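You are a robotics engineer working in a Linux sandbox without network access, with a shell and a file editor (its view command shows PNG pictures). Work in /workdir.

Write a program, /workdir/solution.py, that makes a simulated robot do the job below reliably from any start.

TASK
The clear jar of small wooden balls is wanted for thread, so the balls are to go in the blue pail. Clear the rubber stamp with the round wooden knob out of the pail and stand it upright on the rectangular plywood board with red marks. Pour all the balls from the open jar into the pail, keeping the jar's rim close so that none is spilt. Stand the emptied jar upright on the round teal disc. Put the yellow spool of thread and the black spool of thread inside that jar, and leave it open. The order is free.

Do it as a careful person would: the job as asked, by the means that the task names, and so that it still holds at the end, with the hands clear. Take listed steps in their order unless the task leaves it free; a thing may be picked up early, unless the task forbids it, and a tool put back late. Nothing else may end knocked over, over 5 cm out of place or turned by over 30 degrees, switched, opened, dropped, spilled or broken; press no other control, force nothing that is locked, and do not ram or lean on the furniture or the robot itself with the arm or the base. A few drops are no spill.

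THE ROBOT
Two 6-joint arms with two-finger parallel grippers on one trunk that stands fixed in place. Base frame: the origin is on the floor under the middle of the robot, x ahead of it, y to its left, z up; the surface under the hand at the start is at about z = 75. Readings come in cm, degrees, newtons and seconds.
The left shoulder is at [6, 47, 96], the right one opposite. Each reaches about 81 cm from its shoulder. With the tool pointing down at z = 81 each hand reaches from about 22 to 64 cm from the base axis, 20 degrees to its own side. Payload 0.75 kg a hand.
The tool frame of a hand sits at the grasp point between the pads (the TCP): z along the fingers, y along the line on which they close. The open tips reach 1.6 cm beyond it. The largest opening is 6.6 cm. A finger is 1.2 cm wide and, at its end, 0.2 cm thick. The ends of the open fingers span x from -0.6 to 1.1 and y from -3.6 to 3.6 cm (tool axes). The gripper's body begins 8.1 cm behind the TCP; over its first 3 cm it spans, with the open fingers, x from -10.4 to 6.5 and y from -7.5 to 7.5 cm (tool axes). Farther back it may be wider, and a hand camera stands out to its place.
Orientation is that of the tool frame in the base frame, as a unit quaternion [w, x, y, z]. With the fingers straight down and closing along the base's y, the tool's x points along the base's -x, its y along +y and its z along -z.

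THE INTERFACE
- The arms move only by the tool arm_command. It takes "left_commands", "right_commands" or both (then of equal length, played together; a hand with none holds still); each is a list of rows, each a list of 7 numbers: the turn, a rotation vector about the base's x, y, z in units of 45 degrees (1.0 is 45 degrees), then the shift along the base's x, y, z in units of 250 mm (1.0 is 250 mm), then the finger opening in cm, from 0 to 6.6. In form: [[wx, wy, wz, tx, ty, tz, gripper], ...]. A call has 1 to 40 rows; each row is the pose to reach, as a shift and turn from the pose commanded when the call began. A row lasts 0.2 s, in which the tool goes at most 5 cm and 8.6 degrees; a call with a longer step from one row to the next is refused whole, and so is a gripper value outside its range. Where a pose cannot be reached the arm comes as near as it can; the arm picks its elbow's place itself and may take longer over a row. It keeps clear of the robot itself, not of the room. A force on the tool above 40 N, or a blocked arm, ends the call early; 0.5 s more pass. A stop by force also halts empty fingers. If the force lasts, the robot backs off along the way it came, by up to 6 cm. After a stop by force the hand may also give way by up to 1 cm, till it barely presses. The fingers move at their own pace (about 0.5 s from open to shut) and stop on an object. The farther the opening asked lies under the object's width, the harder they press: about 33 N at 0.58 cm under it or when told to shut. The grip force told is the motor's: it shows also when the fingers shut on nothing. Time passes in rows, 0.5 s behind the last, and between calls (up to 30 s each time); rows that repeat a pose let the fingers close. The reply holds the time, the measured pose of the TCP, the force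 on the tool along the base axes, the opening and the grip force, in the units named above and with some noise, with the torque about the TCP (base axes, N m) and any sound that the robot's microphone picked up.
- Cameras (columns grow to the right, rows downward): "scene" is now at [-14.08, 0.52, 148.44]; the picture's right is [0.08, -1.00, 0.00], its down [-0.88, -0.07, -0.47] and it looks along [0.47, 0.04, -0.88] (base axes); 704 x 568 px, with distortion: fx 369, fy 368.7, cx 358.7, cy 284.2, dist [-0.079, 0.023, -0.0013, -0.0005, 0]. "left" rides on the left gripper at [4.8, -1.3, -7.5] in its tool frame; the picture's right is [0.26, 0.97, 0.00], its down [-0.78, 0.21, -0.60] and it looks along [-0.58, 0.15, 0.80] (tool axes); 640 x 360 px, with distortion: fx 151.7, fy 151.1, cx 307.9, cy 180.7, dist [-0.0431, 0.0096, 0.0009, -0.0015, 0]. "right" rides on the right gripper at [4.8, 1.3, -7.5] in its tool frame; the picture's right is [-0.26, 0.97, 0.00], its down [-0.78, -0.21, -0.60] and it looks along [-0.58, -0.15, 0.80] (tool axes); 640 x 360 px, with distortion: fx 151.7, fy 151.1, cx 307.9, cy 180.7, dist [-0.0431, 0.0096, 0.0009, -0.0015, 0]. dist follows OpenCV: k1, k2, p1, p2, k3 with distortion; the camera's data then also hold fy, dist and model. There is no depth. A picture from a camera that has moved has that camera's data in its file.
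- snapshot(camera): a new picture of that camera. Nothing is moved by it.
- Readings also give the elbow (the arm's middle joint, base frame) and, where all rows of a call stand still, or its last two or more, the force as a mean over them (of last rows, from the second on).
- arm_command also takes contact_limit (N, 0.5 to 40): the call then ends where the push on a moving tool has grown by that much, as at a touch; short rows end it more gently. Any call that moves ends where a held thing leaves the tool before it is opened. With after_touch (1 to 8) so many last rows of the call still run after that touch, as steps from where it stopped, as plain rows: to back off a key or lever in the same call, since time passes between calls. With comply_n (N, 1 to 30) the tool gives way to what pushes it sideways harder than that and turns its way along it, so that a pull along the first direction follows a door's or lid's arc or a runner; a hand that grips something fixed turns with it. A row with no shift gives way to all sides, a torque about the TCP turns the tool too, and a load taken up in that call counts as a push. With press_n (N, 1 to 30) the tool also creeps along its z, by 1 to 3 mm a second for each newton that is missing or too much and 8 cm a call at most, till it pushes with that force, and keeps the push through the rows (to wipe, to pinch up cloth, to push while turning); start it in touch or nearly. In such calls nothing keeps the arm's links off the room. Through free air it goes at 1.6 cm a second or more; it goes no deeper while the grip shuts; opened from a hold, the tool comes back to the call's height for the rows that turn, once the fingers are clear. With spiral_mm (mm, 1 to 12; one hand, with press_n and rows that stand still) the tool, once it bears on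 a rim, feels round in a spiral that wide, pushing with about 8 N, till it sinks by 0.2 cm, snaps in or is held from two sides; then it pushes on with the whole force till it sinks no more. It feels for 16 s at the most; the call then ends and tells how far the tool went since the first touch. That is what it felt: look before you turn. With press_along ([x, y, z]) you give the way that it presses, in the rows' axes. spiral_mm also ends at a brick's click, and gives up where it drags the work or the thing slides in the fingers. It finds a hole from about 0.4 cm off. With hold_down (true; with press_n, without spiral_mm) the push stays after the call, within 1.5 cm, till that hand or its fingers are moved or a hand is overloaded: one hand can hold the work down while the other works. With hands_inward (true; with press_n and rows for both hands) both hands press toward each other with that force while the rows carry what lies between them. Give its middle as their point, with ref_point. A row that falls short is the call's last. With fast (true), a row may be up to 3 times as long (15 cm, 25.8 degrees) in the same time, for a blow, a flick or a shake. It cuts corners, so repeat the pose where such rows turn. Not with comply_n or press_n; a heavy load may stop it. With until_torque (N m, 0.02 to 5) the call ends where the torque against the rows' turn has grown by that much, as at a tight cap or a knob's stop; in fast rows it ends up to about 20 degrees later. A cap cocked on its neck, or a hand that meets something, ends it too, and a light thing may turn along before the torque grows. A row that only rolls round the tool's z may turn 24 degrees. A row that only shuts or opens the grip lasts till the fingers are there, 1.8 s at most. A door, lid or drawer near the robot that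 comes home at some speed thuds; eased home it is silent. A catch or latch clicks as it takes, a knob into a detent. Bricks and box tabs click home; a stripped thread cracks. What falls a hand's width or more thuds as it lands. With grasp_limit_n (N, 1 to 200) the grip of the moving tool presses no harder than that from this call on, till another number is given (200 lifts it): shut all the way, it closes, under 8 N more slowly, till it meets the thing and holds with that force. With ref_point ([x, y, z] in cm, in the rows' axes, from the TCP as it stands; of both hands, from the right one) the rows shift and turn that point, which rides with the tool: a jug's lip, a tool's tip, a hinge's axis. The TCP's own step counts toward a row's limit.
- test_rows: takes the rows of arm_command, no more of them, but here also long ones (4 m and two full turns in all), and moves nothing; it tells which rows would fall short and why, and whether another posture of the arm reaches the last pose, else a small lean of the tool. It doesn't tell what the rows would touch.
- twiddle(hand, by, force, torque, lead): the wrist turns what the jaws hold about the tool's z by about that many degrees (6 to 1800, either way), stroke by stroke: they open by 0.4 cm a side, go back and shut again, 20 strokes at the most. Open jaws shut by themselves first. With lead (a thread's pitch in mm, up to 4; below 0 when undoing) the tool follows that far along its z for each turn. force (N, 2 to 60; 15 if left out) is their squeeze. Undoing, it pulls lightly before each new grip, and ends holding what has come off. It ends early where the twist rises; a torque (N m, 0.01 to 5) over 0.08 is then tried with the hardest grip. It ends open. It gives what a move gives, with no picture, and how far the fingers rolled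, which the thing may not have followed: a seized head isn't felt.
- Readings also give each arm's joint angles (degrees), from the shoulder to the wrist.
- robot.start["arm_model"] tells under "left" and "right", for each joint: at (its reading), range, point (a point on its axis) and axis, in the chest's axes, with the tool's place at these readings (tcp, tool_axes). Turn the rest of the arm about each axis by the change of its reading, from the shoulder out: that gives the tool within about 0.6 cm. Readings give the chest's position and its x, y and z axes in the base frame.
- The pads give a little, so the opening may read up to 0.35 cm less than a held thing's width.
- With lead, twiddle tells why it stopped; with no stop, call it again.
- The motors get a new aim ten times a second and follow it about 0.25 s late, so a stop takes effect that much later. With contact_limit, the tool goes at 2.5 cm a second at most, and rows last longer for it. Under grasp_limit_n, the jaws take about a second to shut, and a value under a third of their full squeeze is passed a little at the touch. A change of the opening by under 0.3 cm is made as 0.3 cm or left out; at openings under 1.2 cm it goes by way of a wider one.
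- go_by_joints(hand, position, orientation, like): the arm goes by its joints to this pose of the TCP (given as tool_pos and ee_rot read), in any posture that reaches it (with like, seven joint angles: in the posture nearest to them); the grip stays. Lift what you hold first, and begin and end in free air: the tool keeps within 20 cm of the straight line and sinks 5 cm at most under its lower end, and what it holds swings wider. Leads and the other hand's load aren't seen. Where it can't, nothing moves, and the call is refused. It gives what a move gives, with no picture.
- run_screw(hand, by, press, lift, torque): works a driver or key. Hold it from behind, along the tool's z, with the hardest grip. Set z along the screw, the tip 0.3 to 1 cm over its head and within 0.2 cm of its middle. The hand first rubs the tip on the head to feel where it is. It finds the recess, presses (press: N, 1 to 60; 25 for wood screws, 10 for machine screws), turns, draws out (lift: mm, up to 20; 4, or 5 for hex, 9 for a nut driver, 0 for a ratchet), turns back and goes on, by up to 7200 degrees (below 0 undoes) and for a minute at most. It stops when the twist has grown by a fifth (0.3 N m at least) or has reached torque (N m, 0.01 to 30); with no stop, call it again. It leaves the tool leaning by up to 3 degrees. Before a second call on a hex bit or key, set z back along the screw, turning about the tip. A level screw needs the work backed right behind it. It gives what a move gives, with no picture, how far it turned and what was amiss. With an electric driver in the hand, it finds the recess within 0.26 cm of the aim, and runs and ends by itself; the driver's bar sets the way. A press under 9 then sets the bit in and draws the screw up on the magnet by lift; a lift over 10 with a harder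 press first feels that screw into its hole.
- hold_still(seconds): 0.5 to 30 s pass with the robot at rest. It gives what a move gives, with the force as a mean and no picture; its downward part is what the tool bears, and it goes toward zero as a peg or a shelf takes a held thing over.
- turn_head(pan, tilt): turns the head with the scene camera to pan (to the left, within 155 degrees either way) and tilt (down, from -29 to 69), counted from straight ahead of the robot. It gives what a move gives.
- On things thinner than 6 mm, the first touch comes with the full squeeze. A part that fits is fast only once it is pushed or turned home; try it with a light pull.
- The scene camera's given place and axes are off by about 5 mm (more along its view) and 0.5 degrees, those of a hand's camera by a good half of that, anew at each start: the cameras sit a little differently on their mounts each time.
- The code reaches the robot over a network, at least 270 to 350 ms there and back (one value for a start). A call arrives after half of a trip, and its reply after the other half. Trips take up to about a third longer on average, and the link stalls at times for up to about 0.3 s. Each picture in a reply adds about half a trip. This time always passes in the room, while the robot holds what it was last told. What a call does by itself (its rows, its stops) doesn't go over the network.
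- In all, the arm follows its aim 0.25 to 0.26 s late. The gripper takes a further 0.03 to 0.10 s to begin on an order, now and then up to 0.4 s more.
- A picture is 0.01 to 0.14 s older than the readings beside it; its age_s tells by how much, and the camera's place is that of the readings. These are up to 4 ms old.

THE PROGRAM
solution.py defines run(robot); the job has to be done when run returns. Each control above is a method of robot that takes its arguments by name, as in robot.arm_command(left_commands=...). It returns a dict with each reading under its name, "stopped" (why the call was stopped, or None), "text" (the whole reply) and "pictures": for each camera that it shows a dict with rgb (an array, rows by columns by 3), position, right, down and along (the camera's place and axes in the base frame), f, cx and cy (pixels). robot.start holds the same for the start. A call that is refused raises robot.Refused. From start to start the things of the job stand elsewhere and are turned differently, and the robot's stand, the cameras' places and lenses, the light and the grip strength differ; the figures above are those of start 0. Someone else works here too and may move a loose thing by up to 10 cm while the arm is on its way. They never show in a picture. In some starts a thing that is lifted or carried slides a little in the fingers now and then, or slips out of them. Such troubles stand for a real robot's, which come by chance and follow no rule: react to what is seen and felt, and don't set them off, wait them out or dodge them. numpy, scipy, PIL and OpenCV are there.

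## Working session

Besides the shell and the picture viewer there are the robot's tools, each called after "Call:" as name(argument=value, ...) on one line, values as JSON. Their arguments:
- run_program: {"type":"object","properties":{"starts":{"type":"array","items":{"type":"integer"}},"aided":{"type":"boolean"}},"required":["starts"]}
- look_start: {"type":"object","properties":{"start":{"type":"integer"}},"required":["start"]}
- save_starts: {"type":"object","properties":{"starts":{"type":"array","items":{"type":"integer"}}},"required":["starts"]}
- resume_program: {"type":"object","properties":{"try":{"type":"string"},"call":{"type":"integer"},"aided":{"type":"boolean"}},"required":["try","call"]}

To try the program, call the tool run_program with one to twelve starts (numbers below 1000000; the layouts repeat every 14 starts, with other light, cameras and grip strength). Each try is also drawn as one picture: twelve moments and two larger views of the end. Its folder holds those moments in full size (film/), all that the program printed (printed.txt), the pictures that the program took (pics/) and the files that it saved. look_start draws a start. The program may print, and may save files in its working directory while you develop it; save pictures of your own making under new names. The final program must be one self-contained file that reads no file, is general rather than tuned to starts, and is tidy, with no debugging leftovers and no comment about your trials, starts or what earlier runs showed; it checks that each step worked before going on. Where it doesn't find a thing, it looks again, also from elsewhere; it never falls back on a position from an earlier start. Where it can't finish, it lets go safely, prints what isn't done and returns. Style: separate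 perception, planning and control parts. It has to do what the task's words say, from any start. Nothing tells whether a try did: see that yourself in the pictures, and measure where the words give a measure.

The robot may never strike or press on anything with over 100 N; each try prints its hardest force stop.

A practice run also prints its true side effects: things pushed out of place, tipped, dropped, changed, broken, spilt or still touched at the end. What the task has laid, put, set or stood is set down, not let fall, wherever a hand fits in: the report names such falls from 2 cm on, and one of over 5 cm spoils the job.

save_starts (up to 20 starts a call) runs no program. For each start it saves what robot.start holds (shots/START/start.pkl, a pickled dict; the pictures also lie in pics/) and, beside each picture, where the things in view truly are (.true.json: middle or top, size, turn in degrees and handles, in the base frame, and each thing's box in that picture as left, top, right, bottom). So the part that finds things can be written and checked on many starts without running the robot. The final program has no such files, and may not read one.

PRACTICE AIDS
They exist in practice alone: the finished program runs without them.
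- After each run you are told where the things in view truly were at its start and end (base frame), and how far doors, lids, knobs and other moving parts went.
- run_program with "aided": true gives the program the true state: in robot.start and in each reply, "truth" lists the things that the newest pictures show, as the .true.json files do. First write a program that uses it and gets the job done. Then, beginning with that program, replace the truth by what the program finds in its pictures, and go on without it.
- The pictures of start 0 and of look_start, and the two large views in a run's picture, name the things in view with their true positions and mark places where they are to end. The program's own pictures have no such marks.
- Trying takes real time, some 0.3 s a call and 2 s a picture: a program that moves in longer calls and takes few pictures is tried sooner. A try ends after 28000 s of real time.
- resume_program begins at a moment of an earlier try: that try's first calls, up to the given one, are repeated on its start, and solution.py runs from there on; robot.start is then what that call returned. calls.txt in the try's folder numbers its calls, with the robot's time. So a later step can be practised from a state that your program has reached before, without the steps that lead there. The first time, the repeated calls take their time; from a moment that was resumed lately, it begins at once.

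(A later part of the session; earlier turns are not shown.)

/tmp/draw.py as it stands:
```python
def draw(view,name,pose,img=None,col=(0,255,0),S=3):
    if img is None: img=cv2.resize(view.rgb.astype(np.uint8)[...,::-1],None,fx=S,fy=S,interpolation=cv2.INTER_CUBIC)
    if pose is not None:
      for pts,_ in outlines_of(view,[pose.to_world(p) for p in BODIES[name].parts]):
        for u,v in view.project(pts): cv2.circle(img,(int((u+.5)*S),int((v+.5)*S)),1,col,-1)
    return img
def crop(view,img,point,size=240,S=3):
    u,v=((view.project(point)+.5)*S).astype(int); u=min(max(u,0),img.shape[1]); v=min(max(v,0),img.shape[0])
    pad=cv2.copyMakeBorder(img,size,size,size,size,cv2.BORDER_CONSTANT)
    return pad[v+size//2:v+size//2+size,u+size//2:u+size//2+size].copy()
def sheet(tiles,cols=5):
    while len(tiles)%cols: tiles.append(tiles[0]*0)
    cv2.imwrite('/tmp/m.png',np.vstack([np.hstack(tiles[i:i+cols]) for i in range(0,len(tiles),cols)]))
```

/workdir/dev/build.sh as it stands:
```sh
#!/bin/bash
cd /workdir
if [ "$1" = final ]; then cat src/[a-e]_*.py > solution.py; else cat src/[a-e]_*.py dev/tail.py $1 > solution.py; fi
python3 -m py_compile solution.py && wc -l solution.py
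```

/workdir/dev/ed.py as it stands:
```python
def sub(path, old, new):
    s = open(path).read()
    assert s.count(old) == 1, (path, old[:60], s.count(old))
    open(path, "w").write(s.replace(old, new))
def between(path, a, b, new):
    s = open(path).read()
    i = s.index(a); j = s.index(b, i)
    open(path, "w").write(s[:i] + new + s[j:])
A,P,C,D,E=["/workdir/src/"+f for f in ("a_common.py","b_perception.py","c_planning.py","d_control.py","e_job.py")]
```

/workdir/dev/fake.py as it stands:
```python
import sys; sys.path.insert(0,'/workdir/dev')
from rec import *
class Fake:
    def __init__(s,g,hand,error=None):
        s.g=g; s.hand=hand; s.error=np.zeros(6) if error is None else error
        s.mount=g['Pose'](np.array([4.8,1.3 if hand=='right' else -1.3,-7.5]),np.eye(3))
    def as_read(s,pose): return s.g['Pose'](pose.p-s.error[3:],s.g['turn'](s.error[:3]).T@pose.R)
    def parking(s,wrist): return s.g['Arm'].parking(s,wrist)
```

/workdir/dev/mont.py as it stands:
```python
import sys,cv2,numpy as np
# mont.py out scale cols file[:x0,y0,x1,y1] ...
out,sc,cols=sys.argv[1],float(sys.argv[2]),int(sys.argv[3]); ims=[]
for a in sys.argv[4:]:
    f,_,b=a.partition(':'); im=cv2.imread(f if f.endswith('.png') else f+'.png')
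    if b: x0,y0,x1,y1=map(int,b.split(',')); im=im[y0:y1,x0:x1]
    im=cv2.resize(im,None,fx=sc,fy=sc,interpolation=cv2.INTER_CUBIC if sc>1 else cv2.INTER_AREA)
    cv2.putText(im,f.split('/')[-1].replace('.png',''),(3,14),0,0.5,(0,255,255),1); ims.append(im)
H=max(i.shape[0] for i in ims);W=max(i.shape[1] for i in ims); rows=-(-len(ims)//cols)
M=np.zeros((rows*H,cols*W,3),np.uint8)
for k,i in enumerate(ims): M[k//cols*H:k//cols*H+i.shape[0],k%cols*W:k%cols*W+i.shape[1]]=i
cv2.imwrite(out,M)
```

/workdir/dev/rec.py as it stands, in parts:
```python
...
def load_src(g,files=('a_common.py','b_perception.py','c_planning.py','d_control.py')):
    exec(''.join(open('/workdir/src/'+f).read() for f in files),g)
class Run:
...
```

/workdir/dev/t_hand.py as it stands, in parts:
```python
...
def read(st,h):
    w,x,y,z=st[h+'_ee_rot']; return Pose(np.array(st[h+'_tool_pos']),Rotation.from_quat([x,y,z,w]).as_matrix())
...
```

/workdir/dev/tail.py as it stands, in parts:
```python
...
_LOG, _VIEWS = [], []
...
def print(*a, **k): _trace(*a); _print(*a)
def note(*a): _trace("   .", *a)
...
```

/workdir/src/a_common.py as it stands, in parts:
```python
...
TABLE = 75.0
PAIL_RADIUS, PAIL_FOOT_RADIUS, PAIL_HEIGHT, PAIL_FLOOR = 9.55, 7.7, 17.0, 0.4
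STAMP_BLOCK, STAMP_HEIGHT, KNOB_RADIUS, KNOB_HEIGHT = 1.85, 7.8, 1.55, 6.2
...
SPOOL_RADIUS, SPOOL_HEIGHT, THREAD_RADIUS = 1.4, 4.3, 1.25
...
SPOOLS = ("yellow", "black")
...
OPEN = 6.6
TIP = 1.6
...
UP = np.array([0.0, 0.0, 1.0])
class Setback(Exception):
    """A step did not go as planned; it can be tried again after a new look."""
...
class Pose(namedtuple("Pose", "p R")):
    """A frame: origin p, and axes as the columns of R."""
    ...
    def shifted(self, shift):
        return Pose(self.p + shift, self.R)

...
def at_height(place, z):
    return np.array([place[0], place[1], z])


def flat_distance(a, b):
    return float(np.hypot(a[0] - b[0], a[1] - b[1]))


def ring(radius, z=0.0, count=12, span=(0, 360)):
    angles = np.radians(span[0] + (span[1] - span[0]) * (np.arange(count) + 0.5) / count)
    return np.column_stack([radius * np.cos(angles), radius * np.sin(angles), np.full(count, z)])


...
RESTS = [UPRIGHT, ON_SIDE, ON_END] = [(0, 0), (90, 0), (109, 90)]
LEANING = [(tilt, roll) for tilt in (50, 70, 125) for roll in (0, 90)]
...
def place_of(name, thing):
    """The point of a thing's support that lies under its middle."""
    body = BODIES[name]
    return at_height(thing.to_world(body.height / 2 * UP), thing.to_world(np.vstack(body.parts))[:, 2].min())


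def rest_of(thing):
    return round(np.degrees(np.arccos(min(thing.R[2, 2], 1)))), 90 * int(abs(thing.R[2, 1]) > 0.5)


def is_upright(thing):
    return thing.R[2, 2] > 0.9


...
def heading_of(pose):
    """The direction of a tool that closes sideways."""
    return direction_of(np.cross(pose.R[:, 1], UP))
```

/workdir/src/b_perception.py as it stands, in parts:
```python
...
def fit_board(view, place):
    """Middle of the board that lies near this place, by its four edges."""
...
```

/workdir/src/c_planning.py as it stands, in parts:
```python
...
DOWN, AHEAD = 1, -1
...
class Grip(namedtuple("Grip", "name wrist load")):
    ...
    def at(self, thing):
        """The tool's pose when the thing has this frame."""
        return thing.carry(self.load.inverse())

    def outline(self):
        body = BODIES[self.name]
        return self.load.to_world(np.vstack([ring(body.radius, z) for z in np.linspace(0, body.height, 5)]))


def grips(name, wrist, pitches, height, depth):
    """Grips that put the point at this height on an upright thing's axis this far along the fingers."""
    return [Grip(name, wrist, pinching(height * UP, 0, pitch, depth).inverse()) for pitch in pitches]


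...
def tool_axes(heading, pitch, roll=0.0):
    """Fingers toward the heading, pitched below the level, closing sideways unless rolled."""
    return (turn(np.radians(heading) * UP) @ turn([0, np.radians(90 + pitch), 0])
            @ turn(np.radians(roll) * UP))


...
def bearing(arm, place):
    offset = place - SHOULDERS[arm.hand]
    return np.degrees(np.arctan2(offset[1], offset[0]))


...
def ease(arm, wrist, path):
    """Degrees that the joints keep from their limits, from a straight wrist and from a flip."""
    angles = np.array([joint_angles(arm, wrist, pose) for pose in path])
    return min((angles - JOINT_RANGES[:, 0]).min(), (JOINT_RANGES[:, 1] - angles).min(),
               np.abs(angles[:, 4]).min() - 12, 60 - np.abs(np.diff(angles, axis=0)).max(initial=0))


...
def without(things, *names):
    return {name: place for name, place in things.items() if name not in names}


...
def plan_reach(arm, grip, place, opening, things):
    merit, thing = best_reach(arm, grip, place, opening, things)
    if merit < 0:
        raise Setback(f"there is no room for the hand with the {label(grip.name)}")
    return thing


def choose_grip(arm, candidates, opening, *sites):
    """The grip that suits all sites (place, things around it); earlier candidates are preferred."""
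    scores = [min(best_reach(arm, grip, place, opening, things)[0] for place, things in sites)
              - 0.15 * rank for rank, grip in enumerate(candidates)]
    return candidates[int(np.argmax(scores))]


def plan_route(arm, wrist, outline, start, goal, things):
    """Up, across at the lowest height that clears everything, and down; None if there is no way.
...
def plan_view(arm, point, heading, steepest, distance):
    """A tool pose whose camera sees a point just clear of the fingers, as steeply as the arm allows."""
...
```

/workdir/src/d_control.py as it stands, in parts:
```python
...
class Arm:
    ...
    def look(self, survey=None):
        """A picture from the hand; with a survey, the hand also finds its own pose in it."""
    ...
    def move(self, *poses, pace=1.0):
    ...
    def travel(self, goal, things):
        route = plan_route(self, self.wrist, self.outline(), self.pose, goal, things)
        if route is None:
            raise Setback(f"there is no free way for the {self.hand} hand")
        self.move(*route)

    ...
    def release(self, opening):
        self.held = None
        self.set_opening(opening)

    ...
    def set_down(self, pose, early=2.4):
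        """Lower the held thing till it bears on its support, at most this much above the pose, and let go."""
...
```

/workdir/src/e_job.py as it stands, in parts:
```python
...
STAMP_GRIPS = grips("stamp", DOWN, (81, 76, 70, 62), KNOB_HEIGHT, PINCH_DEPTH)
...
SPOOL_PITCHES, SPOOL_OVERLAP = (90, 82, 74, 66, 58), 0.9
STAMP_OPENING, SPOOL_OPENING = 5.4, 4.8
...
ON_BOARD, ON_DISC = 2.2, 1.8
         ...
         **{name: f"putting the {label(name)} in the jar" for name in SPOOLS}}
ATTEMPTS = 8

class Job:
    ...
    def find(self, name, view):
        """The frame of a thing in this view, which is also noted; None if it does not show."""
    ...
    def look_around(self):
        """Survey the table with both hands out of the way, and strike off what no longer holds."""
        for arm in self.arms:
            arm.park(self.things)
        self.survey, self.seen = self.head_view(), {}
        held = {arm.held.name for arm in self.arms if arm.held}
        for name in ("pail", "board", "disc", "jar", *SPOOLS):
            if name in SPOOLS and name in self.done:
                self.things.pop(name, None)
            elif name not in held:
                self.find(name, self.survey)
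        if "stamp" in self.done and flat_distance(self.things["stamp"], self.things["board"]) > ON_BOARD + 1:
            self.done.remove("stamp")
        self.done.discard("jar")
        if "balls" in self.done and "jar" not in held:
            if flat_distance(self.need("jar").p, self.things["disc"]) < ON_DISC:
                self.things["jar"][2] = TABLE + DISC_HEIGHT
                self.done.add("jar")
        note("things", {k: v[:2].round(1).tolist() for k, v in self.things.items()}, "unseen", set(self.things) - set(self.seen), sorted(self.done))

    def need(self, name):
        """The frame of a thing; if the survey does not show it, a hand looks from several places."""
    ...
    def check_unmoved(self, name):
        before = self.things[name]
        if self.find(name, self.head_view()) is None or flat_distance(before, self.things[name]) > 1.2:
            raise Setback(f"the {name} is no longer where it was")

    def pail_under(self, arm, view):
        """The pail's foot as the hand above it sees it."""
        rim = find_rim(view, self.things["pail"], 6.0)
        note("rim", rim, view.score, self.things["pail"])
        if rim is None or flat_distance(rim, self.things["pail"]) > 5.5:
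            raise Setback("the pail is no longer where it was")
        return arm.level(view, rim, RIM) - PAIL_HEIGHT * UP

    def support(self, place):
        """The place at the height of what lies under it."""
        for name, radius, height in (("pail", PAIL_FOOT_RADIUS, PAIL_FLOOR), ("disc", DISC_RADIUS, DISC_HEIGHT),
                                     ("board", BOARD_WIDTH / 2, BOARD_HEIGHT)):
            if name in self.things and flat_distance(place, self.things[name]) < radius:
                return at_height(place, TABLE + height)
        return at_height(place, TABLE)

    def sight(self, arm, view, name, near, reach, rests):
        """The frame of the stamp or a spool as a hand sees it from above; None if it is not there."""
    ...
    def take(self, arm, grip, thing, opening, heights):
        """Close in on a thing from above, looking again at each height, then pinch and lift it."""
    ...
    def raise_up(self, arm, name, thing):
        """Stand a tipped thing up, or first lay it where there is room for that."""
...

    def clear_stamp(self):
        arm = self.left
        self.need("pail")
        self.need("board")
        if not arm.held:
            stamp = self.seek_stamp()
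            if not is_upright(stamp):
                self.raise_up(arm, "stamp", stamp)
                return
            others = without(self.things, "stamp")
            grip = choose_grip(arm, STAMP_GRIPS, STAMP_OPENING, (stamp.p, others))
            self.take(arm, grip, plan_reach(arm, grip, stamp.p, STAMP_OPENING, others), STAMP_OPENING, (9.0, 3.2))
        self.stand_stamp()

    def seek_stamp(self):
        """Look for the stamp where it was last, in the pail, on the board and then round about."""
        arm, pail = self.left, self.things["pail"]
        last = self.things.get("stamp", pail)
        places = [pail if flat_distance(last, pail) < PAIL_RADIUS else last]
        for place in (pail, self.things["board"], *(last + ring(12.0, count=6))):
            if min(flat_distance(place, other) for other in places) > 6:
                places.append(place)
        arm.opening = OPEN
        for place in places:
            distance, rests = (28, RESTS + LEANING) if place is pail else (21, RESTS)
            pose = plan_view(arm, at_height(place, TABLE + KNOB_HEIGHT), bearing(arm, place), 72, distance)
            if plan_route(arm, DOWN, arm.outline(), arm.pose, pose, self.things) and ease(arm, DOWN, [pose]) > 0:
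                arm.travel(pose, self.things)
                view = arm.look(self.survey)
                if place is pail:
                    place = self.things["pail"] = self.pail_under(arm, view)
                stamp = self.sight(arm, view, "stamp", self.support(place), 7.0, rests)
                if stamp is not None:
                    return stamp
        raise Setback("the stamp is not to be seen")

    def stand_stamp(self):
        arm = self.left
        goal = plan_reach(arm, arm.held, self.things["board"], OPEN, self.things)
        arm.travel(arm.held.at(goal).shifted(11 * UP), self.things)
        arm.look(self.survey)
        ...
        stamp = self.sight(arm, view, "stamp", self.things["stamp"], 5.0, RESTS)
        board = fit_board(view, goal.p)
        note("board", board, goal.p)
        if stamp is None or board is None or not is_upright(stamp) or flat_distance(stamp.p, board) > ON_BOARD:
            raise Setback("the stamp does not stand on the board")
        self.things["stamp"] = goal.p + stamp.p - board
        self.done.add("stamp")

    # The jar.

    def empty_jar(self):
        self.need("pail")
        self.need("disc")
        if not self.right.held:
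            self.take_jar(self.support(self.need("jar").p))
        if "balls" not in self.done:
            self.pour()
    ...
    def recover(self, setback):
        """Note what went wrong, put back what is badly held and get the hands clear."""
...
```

```bash
cd /workdir && python3 - <<'EOF'
import sys; sys.path.insert(0,'/workdir/dev')
from ed import *
between(E,"    def clear_stamp(self):","    # The jar.",'''    def clear_stamp(self):
        """Bring the stamp one step nearer to standing on the board, or see that it does."""
        arm = self.left
        self.need("pail")
        self.need("board")
        if not arm.held:
            stamp, view = self.seek_stamp()
            if not is_upright(stamp):
                self.raise_up(arm, "stamp", stamp)
                return
            if self.is_on_board(stamp, view):
                self.done.add("stamp")
                return
            others = without(self.things, "stamp")
            grip = choose_grip(arm, STAMP_GRIPS, STAMP_OPENING, (stamp.p, others))
            self.take(arm, grip, plan_reach(arm, grip, stamp.p, STAMP_OPENING, others), STAMP_OPENING, (9.0, 3.2))
        self.stand_stamp()

    def seek_stamp(self):
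        """Look for the stamp where it was last, in the pail, on the board and then round about."""
        arm, pail = self.left, self.things["pail"]
        last = self.things.get("stamp", pail)
        places = [pail if flat_distance(last, pail) < PAIL_RADIUS else last]
        for place in (pail, self.things["board"], *(last + ring(12.0, count=6))):
            if min(flat_distance(place, other) for other in places) > 6:
                places.append(place)
        arm.opening = OPEN
        for place in places:
            distance, rests = (28, RESTS + LEANING) if place is pail else (21, RESTS)
            pose = plan_view(arm, at_height(place, TABLE + KNOB_HEIGHT), bearing(arm, place), 72, distance)
            if plan_route(arm, DOWN, arm.outline(), arm.pose, pose, self.things) and ease(arm, DOWN, [pose]) > 0:
                arm.travel(pose, self.things)
                view = arm.look(self.survey)
                if place is pail:
                    place = self.things["pail"] = self.pail_under(arm, view)
                stamp = self.sight(arm, view, "stamp", self.support(place), 7.0, rests)
                if stamp is not None:
                    return stamp, view
        raise Setback("the stamp is not to be seen")

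    def is_on_board(self, stamp, view):
        """Compare stamp and board in one picture, and note the stamp's place if it is right."""
        board = self.things["board"]
        seen = fit_board(view, board) if flat_distance(stamp.p, board) < 5 else None
        offset = stamp.p - (board if seen is None else seen)
        note("board", seen, board, offset)
        if flat_distance(offset, (0, 0)) > ON_BOARD:
            return False
        self.things["stamp"] = board + offset
        return True

    def stand_stamp(self):
        arm = self.left
        goal = plan_reach(arm, arm.held, self.things["board"], OPEN, self.things)
        arm.travel(arm.held.at(goal).shifted(11 * UP), self.things)
        arm.look(self.survey)
        self.check_unmoved("board")
        self.things["stamp"] = at_height(arm.set_down(arm.held.at(goal)).p, goal.p[2])

''')
sub(E,"ATTEMPTS = 8","ATTEMPTS = 12")
sub(E,'''        if "stamp" in self.done and flat_distance(self.things["stamp"], self.things["board"]) > ON_BOARD + 1:
            self.done.remove("stamp")''','''        if "stamp" in self.done and flat_distance(self.things["stamp"], self.things["board"]) > ON_BOARD + 1:
            self.done.remove("stamp")''')
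EOF
cat > dev/x_tip.py <<'EOF'

def _run(robot):
    job = Job(robot); arm = job.right
    job.look_around()
    rng = np.random.default_rng(int(abs(job.things["pail"][0] * 1000)) % 1000)
    for name in SPOOLS:
        try:
            spool = job.need(name); others = without(job.things, name)
            grip = grips(name, DOWN, (74,), SPOOL_HEIGHT, TIP - SPOOL_OVERLAP)[0]
            job.take(arm, grip, plan_reach(arm, grip, spool.p, SPOOL_OPENING, others), SPOOL_OPENING, (8.0, 2.3))
            p = arm.pose
            arm.move(Pose(p.p + [2, -2, rng.uniform(-3, 3)], tool_axes(heading_of(p) + rng.uniform(-40, 40), rng.uniform(45, 60))))
            arm.release(OPEN)
            arm.move(arm.pose.shifted(8 * UP))
            job.things[name] = spool.p
            job.look_around()
            note("TRUTH", [(t.get("name"), t.get("middle") or t.get("top")) for t in _LOG[-1][2].get("truth", []) if "spool" in str(t)][:4] if isinstance(_LOG[-1][2].get("truth"), list) else _LOG[-1][2].get("truth"))
        except Setback as s:
            job.recover(s); job.look_around()
    for name in SPOOLS:
        for _ in range(3):
            try:
                spool = job.need(name)
                note("spool", name, place_of(name, spool), rest_of(spool))
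                if is_upright(spool): break
                job.raise_up(arm, name, spool)
            except Setback as s:
                job.recover(s)
            job.look_around()
EOF
dev/build.sh dev/x_tip.py
```

```text
1730 solution.py
```

Call:
run_program(starts=[0,2,3,5,6,9], aided=true)

```text
start 0: the program ran to its end; ended at 101 s after 50 calls; force stops 0; side effects: none; picture: runs/014_start0/film.png
truly, at the start (base frame, cm): price stamp middle [33.3, 2.9, 79.3], turned 14.0 degrees; plywood offcut middle [38.2, 24.9, 75.3], turned -58.0 degrees; craft ball jar middle [44.6, -37.4, 79.0], turned 88.0 degrees; slop pail middle [33.3, 2.9, 83.5], turned 14.0 degrees; teal wooden round middle [40.1, -15.0, 75.2], turned 83.0 degrees; thread spool middle [29.7, -14.0, 77.1], turned 68.0 degrees; thread spool middle [37.5, -30.6, 77.1], turned -92.0 degrees; craft ball jar lid middle [35.0, -38.0, 75.6], turned -90.0 degrees
truly, at the end (base frame, cm): price stamp middle [33.3, 2.9, 79.3], turned 14.0 degrees; plywood offcut middle [38.2, 24.9, 75.3], turned -58.0 degrees; craft ball jar middle [44.6, -37.4, 79.0], turned 88.0 degrees; slop pail middle [33.3, 2.9, 83.5], turned 14.0 degrees; teal wooden round middle [40.1, -15.0, 75.2], turned 83.0 degrees; thread spool middle [36.3, -9.3, 76.4], turned 144.0 degrees; thread spool middle [37.0, -34.0, 77.0], turned -49.0 degrees; craft ball jar lid middle [35.0, -38.0, 75.6], turned -90.0 degrees
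truly, parts that move: decoupage glue bottle flip lid turns from 0 (shut) to 165 (open) degrees: -0 at the start, -0 to -0 on the way, -0 at the end
Setback: the yellow spool lies where the hand cannot stand it up.
Setback: the yellow spool lies where the hand cannot stand it up.
Setback: the yellow spool lies where the hand cannot stand it up.
Setback: the black spool is no longer where it was.
Setback: the black spool is no longer where it was.
Setback: the black spool is no longer where it was.
calls 50 real 190 s cpu 19 s

start 2: the program ran to its end; ended at 218 s after 137 calls; force stops 1, the hardest at 40 N; side effects: none; picture: runs/014_start2/film.png
truly, at the start (base frame, cm): price stamp middle [36.5, 9.1, 79.3], turned -74.0 degrees; plywood offcut middle [45.9, 34.3, 75.3], turned 127.0 degrees; craft ball jar middle [48.3, -33.0, 79.0], turned -158.0 degrees; slop pail middle [36.5, 9.1, 83.5], turned -74.0 degrees; teal wooden round middle [33.9, -10.7, 75.2], turned 93.0 degrees; thread spool middle [37.8, -22.3, 77.1], turned 25.0 degrees; thread spool middle [49.8, -24.1, 77.1], turned 44.0 degrees
truly, at the end (base frame, cm): price stamp middle [36.5, 9.1, 79.3], turned -74.0 degrees; plywood offcut middle [45.9, 34.3, 75.3], turned 127.0 degrees; craft ball jar middle [48.3, -33.0, 79.0], turned -158.0 degrees; slop pail middle [36.5, 9.1, 83.5], turned -74.0 degrees; teal wooden round middle [33.9, -10.7, 75.2], turned 93.0 degrees; thread spool middle [39.5, -24.3, 76.4], turned -65.0 degrees; thread spool middle [35.7, -48.2, 77.1], turned 37.0 degrees; craft ball jar lid middle [40.0, -33.0, 75.6], turned -90.0 degrees; battery box lid middle [57.3, 50.5, 76.9], turned to -0.0 degrees (shut 0.0, open 150.0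)
truly, parts that move: battery box lid turns from 0 (shut) to 150 (open) degrees: -0 at the start, -0 to -0 on the way, -0 at the end; decoupage glue bottle flip lid turns from 0 (shut) to 165 (open) degrees: -0 at the start, -0 to -0 on the way, -0 at the end; brown paint bottle flip lid turns from 0 (shut) to 165 (open) degrees: -0 at the start, -0 to -0 on the way, -0 at the end
Setback: the right hand was stopped (stopped in row 1 (right hand): the force on the tool passed its limit at 40 N (the readings are from after the stop); the commanded pose is now the measured one).
calls 137 real 480 s cpu 12 s

start 3: the program ran to its end; ended at 125 s after 53 calls; force stops 0; side effects: none; picture: runs/014_start3/film.png
truly, at the start (base frame, cm): price stamp middle [42.0, 2.0, 79.3], turned -90.0 degrees; plywood offcut middle [37.7, 22.4, 75.3], turned 75.0 degrees; craft ball jar middle [46.7, -28.1, 79.0], turned 77.0 degrees; slop pail middle [42.0, 2.0, 83.5], turned -90.0 degrees; teal wooden round middle [46.0, -16.7, 75.2], turned -176.0 degrees; thread spool middle [29.4, -18.0, 77.1], turned 17.0 degrees; thread spool middle [33.5, -32.8, 77.1], turned 171.0 degrees
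truly, at the end (base frame, cm): price stamp middle [42.0, 2.0, 79.3], turned -90.0 degrees; plywood offcut middle [37.7, 22.4, 75.3], turned 75.0 degrees; craft ball jar middle [46.7, -28.1, 79.0], turned 77.0 degrees; slop pail middle [42.0, 2.0, 83.5], turned -90.0 degrees; teal wooden round middle [46.0, -16.7, 75.2], turned -176.0 degrees; thread spool middle [37.1, -17.1, 76.4], turned -67.0 degrees; thread spool middle [42.3, -32.0, 76.4], turned 118.0 degrees; craft ball jar lid middle [40.0, -38.0, 75.6], turned -90.0 degrees
truly, parts that move: decoupage glue bottle flip lid turns from 0 (shut) to 165 (open) degrees: -0 at the start, -0 to -0 on the way, -0 at the end
Setback: the yellow spool is no longer where it was.
Setback: the yellow spool is no longer where it was.
Setback: the yellow spool is no longer where it was.
calls 53 real 224 s cpu 19 s

start 5: the program ran to its end; ended at 79 s after 38 calls; force stops 0; side effects: spool on the floor; picture: runs/014_start5/film.png
truly, at the start (base frame, cm): price stamp middle [40.6, 7.9, 79.3], turned 88.0 degrees; plywood offcut middle [46.5, 35.1, 75.3], turned -88.0 degrees; craft ball jar middle [54.6, -21.9, 79.0], turned -44.0 degrees; slop pail middle [40.6, 7.9, 83.5], turned 88.0 degrees; teal wooden round middle [50.9, -10.2, 75.2], turned -27.0 degrees; thread spool middle [39.8, -6.6, 77.1], turned -151.0 degrees; thread spool middle [35.3, -17.9, 77.1], turned 76.0 degrees
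truly, at the end (base frame, cm): price stamp middle [40.6, 7.9, 79.3], turned 88.0 degrees; plywood offcut middle [46.5, 35.1, 75.3], turned -88.0 degrees; craft ball jar middle [54.6, -21.9, 79.0], turned -44.0 degrees; slop pail middle [40.6, 7.9, 83.5], turned 88.0 degrees; teal wooden round middle [50.9, -10.2, 75.2], turned -27.0 degrees; thread spool middle [40.7, -4.8, 77.1], turned -126.0 degrees; thread spool middle [78.0, -2.1, 2.1], turned -44.0 degrees; craft ball jar lid middle [45.0, -28.0, 75.6], turned -90.0 degrees
truly, parts that move: decoupage glue bottle flip lid turns from 0 (shut) to 165 (open) degrees: -0 at the start, -0 to -0 on the way, -0 at the end
Setback: there is no room for the hand with the yellow spool.
Setback: the black spool lies where the hand cannot stand it up.
Setback: the black spool lies where the hand cannot stand it up.
Setback: the black spool lies where the hand cannot stand it up.
calls 38 real 146 s cpu 16 s

start 6: the program ran to its end; ended at 126 s after 53 calls; force stops 0; side effects: none; picture: runs/014_start6/film.png
truly, at the start (base frame, cm): price stamp middle [36.0, 17.5, 79.3], turned -94.0 degrees; plywood offcut middle [35.7, 35.8, 75.3], turned -174.0 degrees; craft ball jar middle [49.1, -22.6, 79.0], turned -131.0 degrees; slop pail middle [36.0, 17.5, 83.5], turned -94.0 degrees; teal wooden round middle [44.4, -10.2, 75.2], turned -164.0 degrees; thread spool middle [30.4, -10.5, 77.1], turned -176.0 degrees; thread spool middle [38.3, -23.2, 77.1], turned -80.0 degrees
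truly, at the end (base frame, cm): price stamp middle [36.0, 17.5, 79.3], turned -94.0 degrees; plywood offcut middle [35.7, 35.8, 75.3], turned -174.0 degrees; craft ball jar middle [49.1, -22.6, 79.0], turned -131.0 degrees; slop pail middle [36.0, 17.5, 83.5], turned -94.0 degrees; teal wooden round middle [44.4, -10.2, 75.2], turned -164.0 degrees; thread spool middle [34.7, -7.9, 76.4], turned 150.0 degrees; thread spool middle [30.5, -18.0, 77.1], turned -88.0 degrees; craft ball jar lid middle [40.0, -33.0, 75.6], turned -90.0 degrees; battery box lid middle [57.3, 50.5, 76.9], turned to -0.0 degrees (shut 0.0, open 150.0)
truly, parts that move: battery box lid turns from 0 (shut) to 150 (open) degrees: -0 at the start, -0 to -0 on the way, -0 at the end; decoupage glue bottle flip lid turns from 0 (shut) to 165 (open) degrees: -0 at the start, -0 to -0 on the way, -0 at the end
Setback: the black spool is no longer where it was.
Setback: the yellow spool is no longer where it was.
Setback: the yellow spool is no longer where it was.
Setback: the yellow spool is no longer where it was.
calls 53 real 209 s cpu 13 s

start 9: the program ran to its end; ended at 224 s after 106 calls; force stops 1, the hardest at 47 N; side effects: none; picture: runs/014_start9/film.png
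truly, at the start (base frame, cm): price stamp middle [47.0, 7.0, 79.3], turned -90.0 degrees; plywood offcut middle [45.6, 31.6, 75.3], turned 59.0 degrees; craft ball jar middle [52.6, -23.4, 79.0], turned -174.0 degrees; slop pail middle [47.0, 7.0, 83.5], turned -90.0 degrees; teal wooden round middle [49.8, -12.1, 75.2], turned -95.0 degrees; thread spool middle [37.1, -21.9, 77.1], turned 11.0 degrees; thread spool middle [39.5, -12.2, 77.1], turned -77.0 degrees
truly, at the end (base frame, cm): price stamp middle [47.0, 7.0, 79.3], turned -90.0 degrees; plywood offcut middle [45.6, 31.6, 75.3], turned 59.0 degrees; craft ball jar middle [52.6, -23.4, 79.0], turned -174.0 degrees; slop pail middle [47.0, 7.0, 83.5], turned -90.0 degrees; teal wooden round middle [49.8, -12.1, 75.3], turned -95.0 degrees; thread spool middle [40.2, -21.1, 76.4], turned -21.0 degrees; thread spool middle [42.0, -47.9, 77.1], turned -49.0 degrees; craft ball jar lid middle [45.0, -33.0, 75.6], turned -90.0 degrees
truly, parts that move: decoupage glue bottle flip lid turns from 0 (shut) to 165 (open) degrees: -0 at the start, -0 to -0 on the way, -0 at the end
Setback: the yellow spool is no longer where it was.
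Setback: the yellow spool is no longer where it was.
Setback: the yellow spool is no longer where it was.
Setback: the right hand was stopped (stopped in row 1 (right hand): the force on the tool passed its limit at 47 N (the readings are from after the stop); the commanded pose is now the measured one).
calls 106 real 410 s cpu 22 s
```

```bash
cd /workdir && for s in 0 2 3 5 6 9; do echo == $s; grep -v "sink\|settle\|park" runs/014_start$s/trace.txt | grep -v "^#.* r .* rows\|TRUTH" | cut -c1-210 | tail -n +18 | head -34; done; cat dev/draw.py; cat dev/pp.py
```

```text
== 0
   . spool yellow [35.97 -8.02 75.  ] (90, 0)
Setback: the yellow spool lies where the hand cannot stand it up.
#30 look_around/head_view snapshot scene
   . things {'pail': [33.4, 3.5], 'board': [37.9, 25.9], 'disc': [40.3, -14.2], 'jar': [44.8, -36.8], 'yellow': [36.0, -8.0], 'black': [36.6, -32.6]} unseen set() []
   . spool yellow [35.97 -8.02 75.  ] (90, 0)
Setback: the yellow spool lies where the hand cannot stand it up.
#31 look_around/head_view snapshot scene
   . things {'pail': [33.4, 3.5], 'board': [37.9, 25.9], 'disc': [40.3, -14.2], 'jar': [44.8, -36.8], 'yellow': [36.0, -8.1], 'black': [36.7, -32.7]} unseen set() []
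   . spool yellow [35.97 -8.09 75.  ] (90, 0)
Setback: the yellow spool lies where the hand cannot stand it up.
#32 look_around/head_view snapshot scene
   . things {'pail': [33.4, 3.4], 'board': [37.9, 25.9], 'disc': [40.3, -14.1], 'jar': [44.8, -36.8], 'yellow': [36.0, -8.0], 'black': [36.7, -32.7]} unseen set() []
   . spool black [ 36.66 -32.67  75.  ] (90, 0)
   . raise [ 30. -20.  75.] False -40.677498757702864 90.0 [-0.9  -0.    1.85]
#35 raise_up/take/look snapshot right
   . located [-0.8  -0.28  1.31] [0.79 0.68 0.04] matches 32 
   . sight black 0.7233358205163305 (array([ 37.74, -33.3 ,  75.6 ]), 51, (90, 0))
Setback: the black spool is no longer where it was.
#38 look_around/head_view snapshot scene
   . things {'pail': [33.4, 3.5], 'board': [37.9, 25.9], 'disc': [40.3, -14.1], 'jar': [44.8, -36.8], 'yellow': [36.0, -8.0], 'black': [36.7, -32.7]} unseen set() []
   . spool black [ 36.66 -32.66  75.  ] (90, 0)
   . raise [ 30. -20.  75.] False -40.69241211733981 90.0 [-0.9  -0.    1.85]
#41 raise_up/take/look snapshot right
   . located [-0.89 -0.89  1.25] [ 0.8   0.66 -0.32] matches 32 
   . sight black 0.717235047900268 (array([ 37.77, -33.32,  75.4 ]), 51, (90, 0))
Setback: the black spool is no longer where it was.
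#44 look_around/head_view snapshot scene
   . things {'pail': [33.4, 3.5], 'board': [37.9, 25.9], 'disc': [40.3, -14.2], 'jar': [44.8, -36.8], 'yellow': [35.9, -8.1], 'black': [36.7, -32.7]} unseen set() []
   . spool black [ 36.66 -32.66  75.  ] (90, 0)
   . raise [ 30. -20.  75.] False -40.69241211733981 90.0 [-0.9  -0.    1.85]
#47 raise_up/take/look snapshot right
   . located [-1.33 -1.19  1.2 ] [ 0.94  0.6  -0.67] matches 34 
   . sight black 0.7119664310864032 (array([ 37.98, -33.45,  75.  ]), 51, (90, 0))
Setback: the black spool is no longer where it was.
== 2
   . spool yellow [ 39.8  -25.76  75.  ] (0, 0)
   . spool black [ 54.53 -20.13  75.  ] (90, 0)
   . raise [ 38. -46.  75.] False 32.66957541854144 70.0 [-0.95  0.01  2.12]
#34 raise_up/take/look snapshot right
   . located [ 2.19 -2.25 -1.69] [ 0.87 -0.08 -0.01] matches 16 
   . sight black 0.7679776352850929 (array([ 55.32, -19.89,  74.4 ]), 69, (90, 0))
#37 raise_up/take/look snapshot right
   . sight black 0.7600227318639863 (array([ 55.21, -19.86,  75.2 ]), 69, (90, 0))
Setback: the right hand was stopped (stopped in row 1 (right hand): the force on the tool passed its limit at 40 N (the readings are from after the stop); the commanded pose is now the measured one).
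#81 look_around/head_view snapshot scene
   . things {'pail': [36.9, 8.7], 'board': [46.5, 33.9], 'disc': [34.3, -10.9], 'jar': [48.4, -32.8], 'yellow': [39.8, -25.8], 'black': [55.2, -20.3]} unseen set() []
   . spool black [ 55.18 -20.28  75.  ] (90, 0)
   . raise [ 38. -46.  75.] False 10.900520923559949 64.00000000000001 [-0.94  1.    2.03]
#84 raise_up/take/look snapshot right
   . located [ 2.24 -1.94 -1.25] [ 0.78 -0.1   0.33] matches 33 
   . sight black 0.7997288963224659 (array([ 55.92, -20.2 ,  74.4 ]), 42, (90, 0))
#86 raise_up/take/look snapshot right
   . sight black 0.7844712621841008 (array([ 55.9 , -20.17,  75.2 ]), 42, (90, 0))
#107 look_around/head_view snapshot scene
   . things {'pail': [36.9, 8.7], 'board': [46.5, 33.9], 'disc': [34.3, -10.9], 'jar': [48.4, -32.8], 'yellow': [39.9, -25.8], 'black': [36.9, -47.4]} unseen set() []
   . spool black [ 36.85 -47.4   75.  ] (90, 0)
   . raise [ 36.85 -47.4   75.  ] True -85.27478605637103 45.0 [-0.85 -0.    3.32]
#111 raise_up/take/look snapshot right
   . located [ 2.24 -1.94 -1.25] [ 0.78 -0.1   0.73] matches 7 FAILED
   . sight black 0.8311447238350501 (array([ 37.92, -47.87,  76.2 ]), 90, (90, 0))
#114 raise_up/take/look snapshot right
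   . sight black 0.7942838043056198 (array([ 37.89, -47.8 ,  75.2 ]), 87, (90, 0))
#137 look_around/head_view snapshot scene
   . things {'pail': [36.9, 8.7], 'board': [46.5, 33.8], 'disc': [34.3, -10.9], 'jar': [48.4, -32.8], 'yellow': [39.9, -25.8], 'black': [36.0, -48.4]} unseen set() []
calls 137 real 480 s cpu 12 s
== 3
   . spool yellow [ 37.58 -17.01  75.  ] (90, 0)
   . raise [ 38. -46.  75.] False 88.30774665456207 90.0 [-0.9  -0.    2.45]
#33 raise_up/take/look snapshot right
   . located [ 1.61 -0.37  0.54] [ 0.32 -0.09  0.55] matches 12 
   . sight yellow 0.7765767940686481 (array([ 37.61, -17.9 ,  76.  ]), 24, (90, 0))
Setback: the yellow spool is no longer where it was.
#37 look_around/head_view snapshot scene
   . things {'pail': [42.8, 1.7], 'board': [37.9, 22.2], 'disc': [46.5, -17.0], 'jar': [46.8, -28.0], 'yellow': [37.6, -17.0], 'black': [44.3, -31.7]} unseen set() []
   . spool yellow [ 37.58 -16.97  75.  ] (90, 0)
   . raise [ 38. -46.  75.] False 88.26776291698957 90.0 [-0.9  -0.    2.45]
#41 raise_up/take/look snapshot right
   . located [ 1.61 -0.37  0.54] [ 0.32 -0.09 -0.45] matches 7 FAILED
   . sight yellow 0.7943160350040189 (array([ 37.56, -17.92,  75.  ]), 24, (90, 0))
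Setback: the yellow spool is no longer where it was.
#45 look_around/head_view snapshot scene
   . things {'pail': [42.8, 1.7], 'board': [37.9, 22.2], 'disc': [46.5, -17.0], 'jar': [46.8, -28.0], 'yellow': [37.6, -17.0], 'black': [44.3, -31.7]} unseen set() []
   . spool yellow [ 37.58 -16.97  75.  ] (90, 0)
   . raise [ 38. -46.  75.] False 88.26776291698957 90.0 [-0.9  -0.    2.45]
#49 raise_up/take/look snapshot right
   . located [ 1.61 -0.37  0.54] [ 0.32 -0.09 -0.45] matches 8 FAILED
   . sight yellow 0.7936544865299954 (array([ 37.56, -17.92,  75.  ]), 24, (90, 0))
Setback: the yellow spool is no longer where it was.
#53 look_around/head_view snapshot scene
   . things {'pail': [42.8, 1.6], 'board': [37.9, 22.2], 'disc': [46.5, -17.0], 'jar': [46.8, -28.0], 'yellow': [37.6, -17.0], 'black': [43.6, -32.5]} unseen set() []
   . spool black [ 43.6 -32.5  75. ] (0, 0)
calls 53 real 224 s cpu 19 s
== 5
   . located [-3.15 -3.19  2.57] [ 0.61 -0.34 -0.02] matches 54 
   . spool black [62.86 -1.91 75.  ] (90, 0)
Setback: the black spool lies where the hand cannot stand it up.
#24 look_around/head_view snapshot scene
   . things {'pail': [41.5, 7.5], 'board': [47.5, 35.1], 'disc': [51.7, -10.5], 'jar': [54.0, -21.6], 'yellow': [41.3, -5.1], 'black': [62.9, -1.9]} unseen {'black'} []
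#26 need/look snapshot right
   . located [-4.19 -2.04  1.79] [ 0.58 -0.4  -0.09] matches 23 
#28 need/look snapshot right
   . located [-3.3  -3.17  2.55] [ 0.66 -0.27 -0.1 ] matches 51 
   . spool black [62.54 -2.14 75.  ] (90, 0)
Setback: the black spool lies where the hand cannot stand it up.
#30 look_around/head_view snapshot scene
   . things {'pail': [41.5, 7.5], 'board': [47.5, 35.1], 'disc': [51.7, -10.5], 'jar': [54.0, -21.6], 'yellow': [41.3, -5.1], 'black': [62.5, -2.1]} unseen {'black'} []
#32 need/look snapshot right
   . located [-4.16 -2.    1.83] [ 0.5  -0.4  -0.01] matches 19 
#34 need/look snapshot right
   . located [-3.23 -3.24  2.39] [ 0.66 -0.22 -0.01] matches 52 
#36 need/look snapshot right
   . located [-2.51 -3.79  2.66] [ 0.46 -0.04 -0.07] matches 71 
   . spool black [62.58  6.42 75.  ] (90, 0)
Setback: the black spool lies where the hand cannot stand it up.
#38 look_around/head_view snapshot scene
   . things {'pail': [41.5, 7.5], 'board': [47.3, 35.3], 'disc': [51.7, -10.5], 'jar': [54.0, -21.6], 'yellow': [41.3, -5.1], 'black': [62.6, 6.4]} unseen {'black'} []
calls 38 real 146 s cpu 16 s
== 6
   . things {'pail': [34.6, 17.8], 'board': [34.4, 35.9], 'disc': [42.7, -10.1], 'jar': [46.4, -22.0], 'black': [28.8, -17.7], 'yellow': [32.7, -7.5]} unseen set() []
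   . spool yellow [32.66 -7.48 75.  ] (90, 0)
   . raise [32.66 -7.48 75.  ] True 102.52676301562212 130.0 [-0.5  -0.    3.71]
#33 raise_up/take/look snapshot right
   . located [-0.56  0.41 -1.98] [-0.9  -0.77  0.38] matches 47 
   . sight yellow 0.7373895930865896 (array([32.79, -7.82, 76.2 ]), 60, (90, 0))
Setback: the yellow spool is no longer where it was.
#37 look_around/head_view snapshot scene
   . things {'pail': [34.6, 17.8], 'board': [34.5, 36.0], 'disc': [42.7, -10.1], 'jar': [46.4, -22.0], 'black': [28.8, -17.7], 'yellow': [32.7, -7.5]} unseen set() []
   . spool yellow [32.66 -7.48 75.  ] (90, 0)
   . raise [32.66 -7.48 75.  ] True 102.52676301562212 130.0 [-0.5  -0.    3.71]
#41 raise_up/take/look snapshot right
   . located [-0.7  -0.73 -1.91] [-0.76 -0.77 -0.56] matches 34 
   . sight yellow 0.7222410559861726 (array([33.21, -7.78, 75.2 ]), 60, (90, 0))
Setback: the yellow spool is no longer where it was.
#45 look_around/head_view snapshot scene
   . things {'pail': [34.6, 17.8], 'board': [34.5, 35.9], 'disc': [42.7, -10.1], 'jar': [46.4, -22.0], 'black': [28.8, -17.7], 'yellow': [32.7, -7.5]} unseen set() []
   . spool yellow [32.69 -7.49 75.  ] (90, 0)
   . raise [32.69 -7.49 75.  ] True 102.5625679527815 130.0 [-0.5  -0.    3.71]
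#49 raise_up/take/look snapshot right
   . located [-0.8  -0.88 -1.78] [-0.71 -0.78 -0.67] matches 35 
   . sight yellow 0.7319837639193347 (array([33.28, -7.86, 75.2 ]), 60, (90, 0))
Setback: the yellow spool is no longer where it was.
#53 look_around/head_view snapshot scene
   . things {'pail': [34.6, 17.8], 'board': [34.4, 35.9], 'disc': [42.7, -10.1], 'jar': [46.4, -22.0], 'black': [28.8, -17.7], 'yellow': [32.7, -7.4]} unseen set() []
   . spool black [ 28.77 -17.72  75.  ] (0, 0)
calls 53 real 209 s cpu 13 s
== 9
   . spool yellow [ 39.56 -19.71  75.  ] (90, 0)
   . raise [ 42. -46.  75.] False 119.36573770578016 90.0 [-0.9   0.    2.45]
#34 raise_up/take/look snapshot right
   . located [ 1.42  0.73 -2.81] [ 0.38  1.01 -0.17] matches 5 FAILED
   . sight yellow 0.7728463998105083 (array([ 40.37, -20.24,  75.2 ]), 69, (90, 0))
Setback: the yellow spool is no longer where it was.
#38 look_around/head_view snapshot scene
   . things {'pail': [47.5, 7.8], 'board': [46.0, 32.6], 'disc': [50.0, -11.1], 'jar': [51.6, -21.6], 'yellow': [39.6, -19.8], 'black': [49.0, -5.4]} unseen set() []
   . spool yellow [ 39.59 -19.79  75.  ] (90, 0)
   . raise [ 42. -46.  75.] False 119.4720509622133 90.0 [-0.9   0.    2.45]
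#42 raise_up/take/look snapshot right
   . located [ 1.68 -0.59 -3.09] [ 0.29  0.76 -0.11] matches 14 
   . sight yellow 0.7719242992995302 (array([ 40.5 , -20.53,  75.6 ]), 69, (90, 0))
Setback: the yellow spool is no longer where it was.
#46 look_around/head_view snapshot scene
   . things {'pail': [47.5, 7.8], 'board': [46.0, 32.5], 'disc': [50.0, -11.1], 'jar': [52.0, -22.0], 'yellow': [39.6, -19.7], 'black': [49.0, -5.5]} unseen set() []
   . spool yellow [ 39.56 -19.71  75.  ] (90, 0)
   . raise [ 42. -46.  75.] False 119.36573770578016 90.0 [-0.9   0.    2.45]
#50 raise_up/take/look snapshot right
   . located [ 2.25 -1.12 -3.02] [ 0.32  0.86 -0.55] matches 12 
   . sight yellow 0.7561788266400947 (array([ 40.69, -20.34,  75.  ]), 69, (90, 0))
Setback: the yellow spool is no longer where it was.
#54 look_around/head_view snapshot scene
   . things {'pail': [47.5, 7.8], 'board': [46.0, 32.5], 'disc': [50.0, -11.1], 'jar': [51.6, -21.6], 'yellow': [39.6, -19.7], 'black': [49.0, -5.5]} unseen set() []
   . spool black [49.04 -5.51 75.  ] (90, 0)
   . raise [ 42. -46.  75.] False 56.41368941708628 52.0 [-0.89 -0.08  1.84]
#58 raise_up/take/look snapshot right
   . located [ 2.25 -1.12 -3.02] [ 0.32  0.86 -0.55] matches None FAILED
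   . sight black 0.8460079394880697 (array([49.39, -5.53, 74.2 ]), 87, (90, 0))
#60 raise_up/take/look snapshot right
   . sight black 0.7984235029389507 (array([49.12, -5.54, 75.  ]), 87, (90, 0))
Setback: the right hand was stopped (stopped in row 1 (right hand): the force on the tool passed its limit at 47 N (the readings are from after the stop); the commanded pose is now the measured one).
#80 look_around/head_view snapshot scene
   . things {'pail': [47.5, 7.8], 'board': [46.0, 32.5], 'disc': [50.0, -11.1], 'jar': [51.6, -21.6], 'yellow': [39.6, -19.7], 'black': [42.3, -46.2]} unseen set() []
def draw(view,name,pose,img=None,col=(0,255,0),S=3):
    if img is None: img=cv2.resize(view.rgb.astype(np.uint8)[...,::-1],None,fx=S,fy=S,interpolation=cv2.INTER_CUBIC)
    if pose is not None:
      for pts,_ in outlines_of(view,[pose.to_world(p) for p in BODIES[name].parts]):
        for u,v in view.project(pts): cv2.circle(img,(int((u+.5)*S),int((v+.5)*S)),1,col,-1)
    return img
def crop(view,img,point,size=240,S=3):
    u,v=((view.project(point)+.5)*S).astype(int); u=min(max(u,0),img.shape[1]); v=min(max(v,0),img.shape[0])
    pad=cv2.copyMakeBorder(img,size,size,size,size,cv2.BORDER_CONSTANT)
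    return pad[v+size//2:v+size//2+size,u+size//2:u+size//2+size].copy()
def sheet(tiles,cols=5):
    while len(tiles)%cols: tiles.append(tiles[0]*0)
    cv2.imwrite('/tmp/m.png',np.vstack([np.hstack(tiles[i:i+cols]) for i in range(0,len(tiles),cols)]))
# pp.py scale cols [crop] run:n ...
import sys; sys.path.insert(0,'/workdir/dev')
from rec import *
import subprocess
crop=[a for a in sys.argv[3:] if ',' in a]; runs={}; fs=[]
for a in sys.argv[3:]:
    if ':' in a:
        r,ns=a.split(':'); 
        if r not in runs: runs[r]=Run('/workdir/runs/'+r.replace('s','_start'),{})
        fs+=[runs[r].files[int(n)]+(':'+crop[0] if crop else '') for n in ns.split('+')]
subprocess.run(['python3','/workdir/dev/mont.py','/tmp/m.png',sys.argv[1],sys.argv[2]]+fs)
```

```bash
cd /workdir && cat > /tmp/tl.py <<'EOF'
import sys,time; sys.path.insert(0,'/workdir/dev')
from fake import *
load_src(globals()); exec(open('/workdir/dev/draw.py').read())
tiles=[]
for s in (0,2,3,5,6,9):
    r=Run(f'/workdir/runs/014_start{s}',globals())
    ns=r.find('head_view')
    for n in ns[2:3]+ns[-1:]:
        v=r.view(n); tr=r.d['log'][n-1][2]['truth']
        tr=tr['things'] if isinstance(tr,dict) else tr
        if s==0 and n==ns[2]: print(tr[-2])
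        for t in tr:
            if 'spool' in t['name']:
                p=np.array(t['middle']); img=draw(v,'yellow',None,S=4)
                t_=crop(v,img,p,240,4); cv2.putText(t_,f"{s}:{n} z{p[2]:.1f}",(3,14),0,0.5,(0,255,0)); tiles.append(t_)
sheet(tiles,6)
EOF
python3 /tmp/tl.py
```

```text
{'name': 'craft ball jar lid', 'centre': [35.0, -38.0, 75.6], 'size': [5.8, 5.8, 1.3], 'yaw': -90.0, 'tilt': 0, 'foot_top_z': [75.0, 76.3]}Traceback (most recent call last):
  File "/tmp/tl.py", line 14, in <module>
    p=np.array(t['middle']); img=draw(v,'yellow',None,S=4)
               ~^^^^^^^^^^
KeyError: 'middle'
```

View /tmp/m.png

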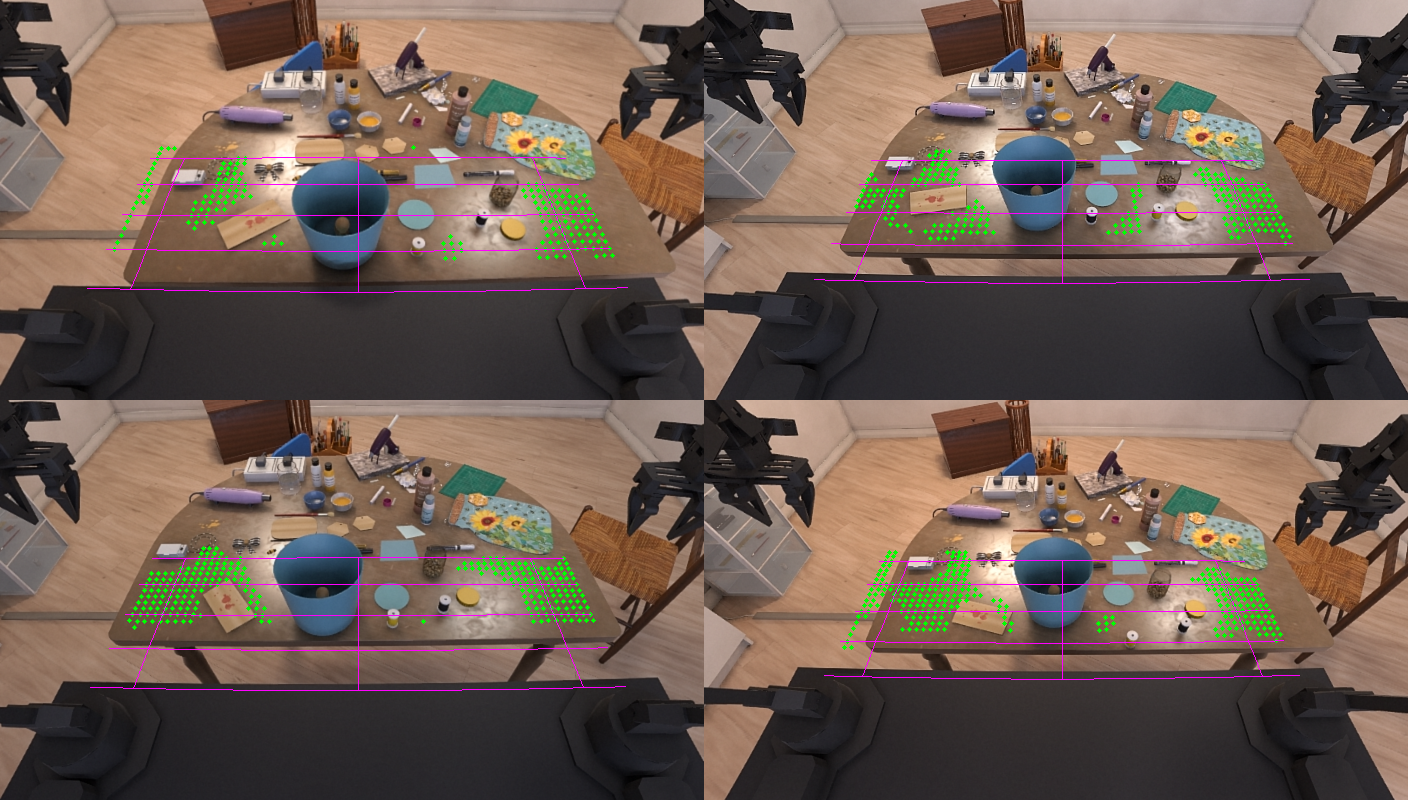

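```bash
cd /workdir && sed -i "s/t\['middle'\]/t['centre']/" /tmp/tl.py && cat >> /tmp/tl.py <<'EOF'
a=cv2.imread('/tmp/m.png'); tiles=[]
for s in (0,2,3,5,6,9):
    r=Run(f'/workdir/runs/014_start{s}',globals())
    for n in r.find('raise_up/take/look')[:2]+r.find('^take/look')[:0]:
        v=r.view(n); tr=r.d['log'][n-1][2]['truth']
        sp=[np.array(t['centre']) for t in tr if 'spool' in t['name']]
        p=min(sp,key=lambda p:np.linalg.norm(p-v.pose.p)); img=draw(v,'yellow',None,S=2)
        t_=crop(v,img,p,240,2); cv2.putText(t_,f"{s}:{n}",(3,14),0,0.5,(0,255,0)); tiles.append(t_)
sheet(tiles,6); cv2.imwrite('/tmp/m.png',np.vstack([a,cv2.imread('/tmp/m.png')]))
EOF
python3 /tmp/tl.py
```

```text
{'name': 'craft ball jar lid', 'centre': [35.0, -38.0, 75.6], 'size': [5.8, 5.8, 1.3], 'yaw': -90.0, 'tilt': 0, 'foot_top_z': [75.0, 76.3]}
```

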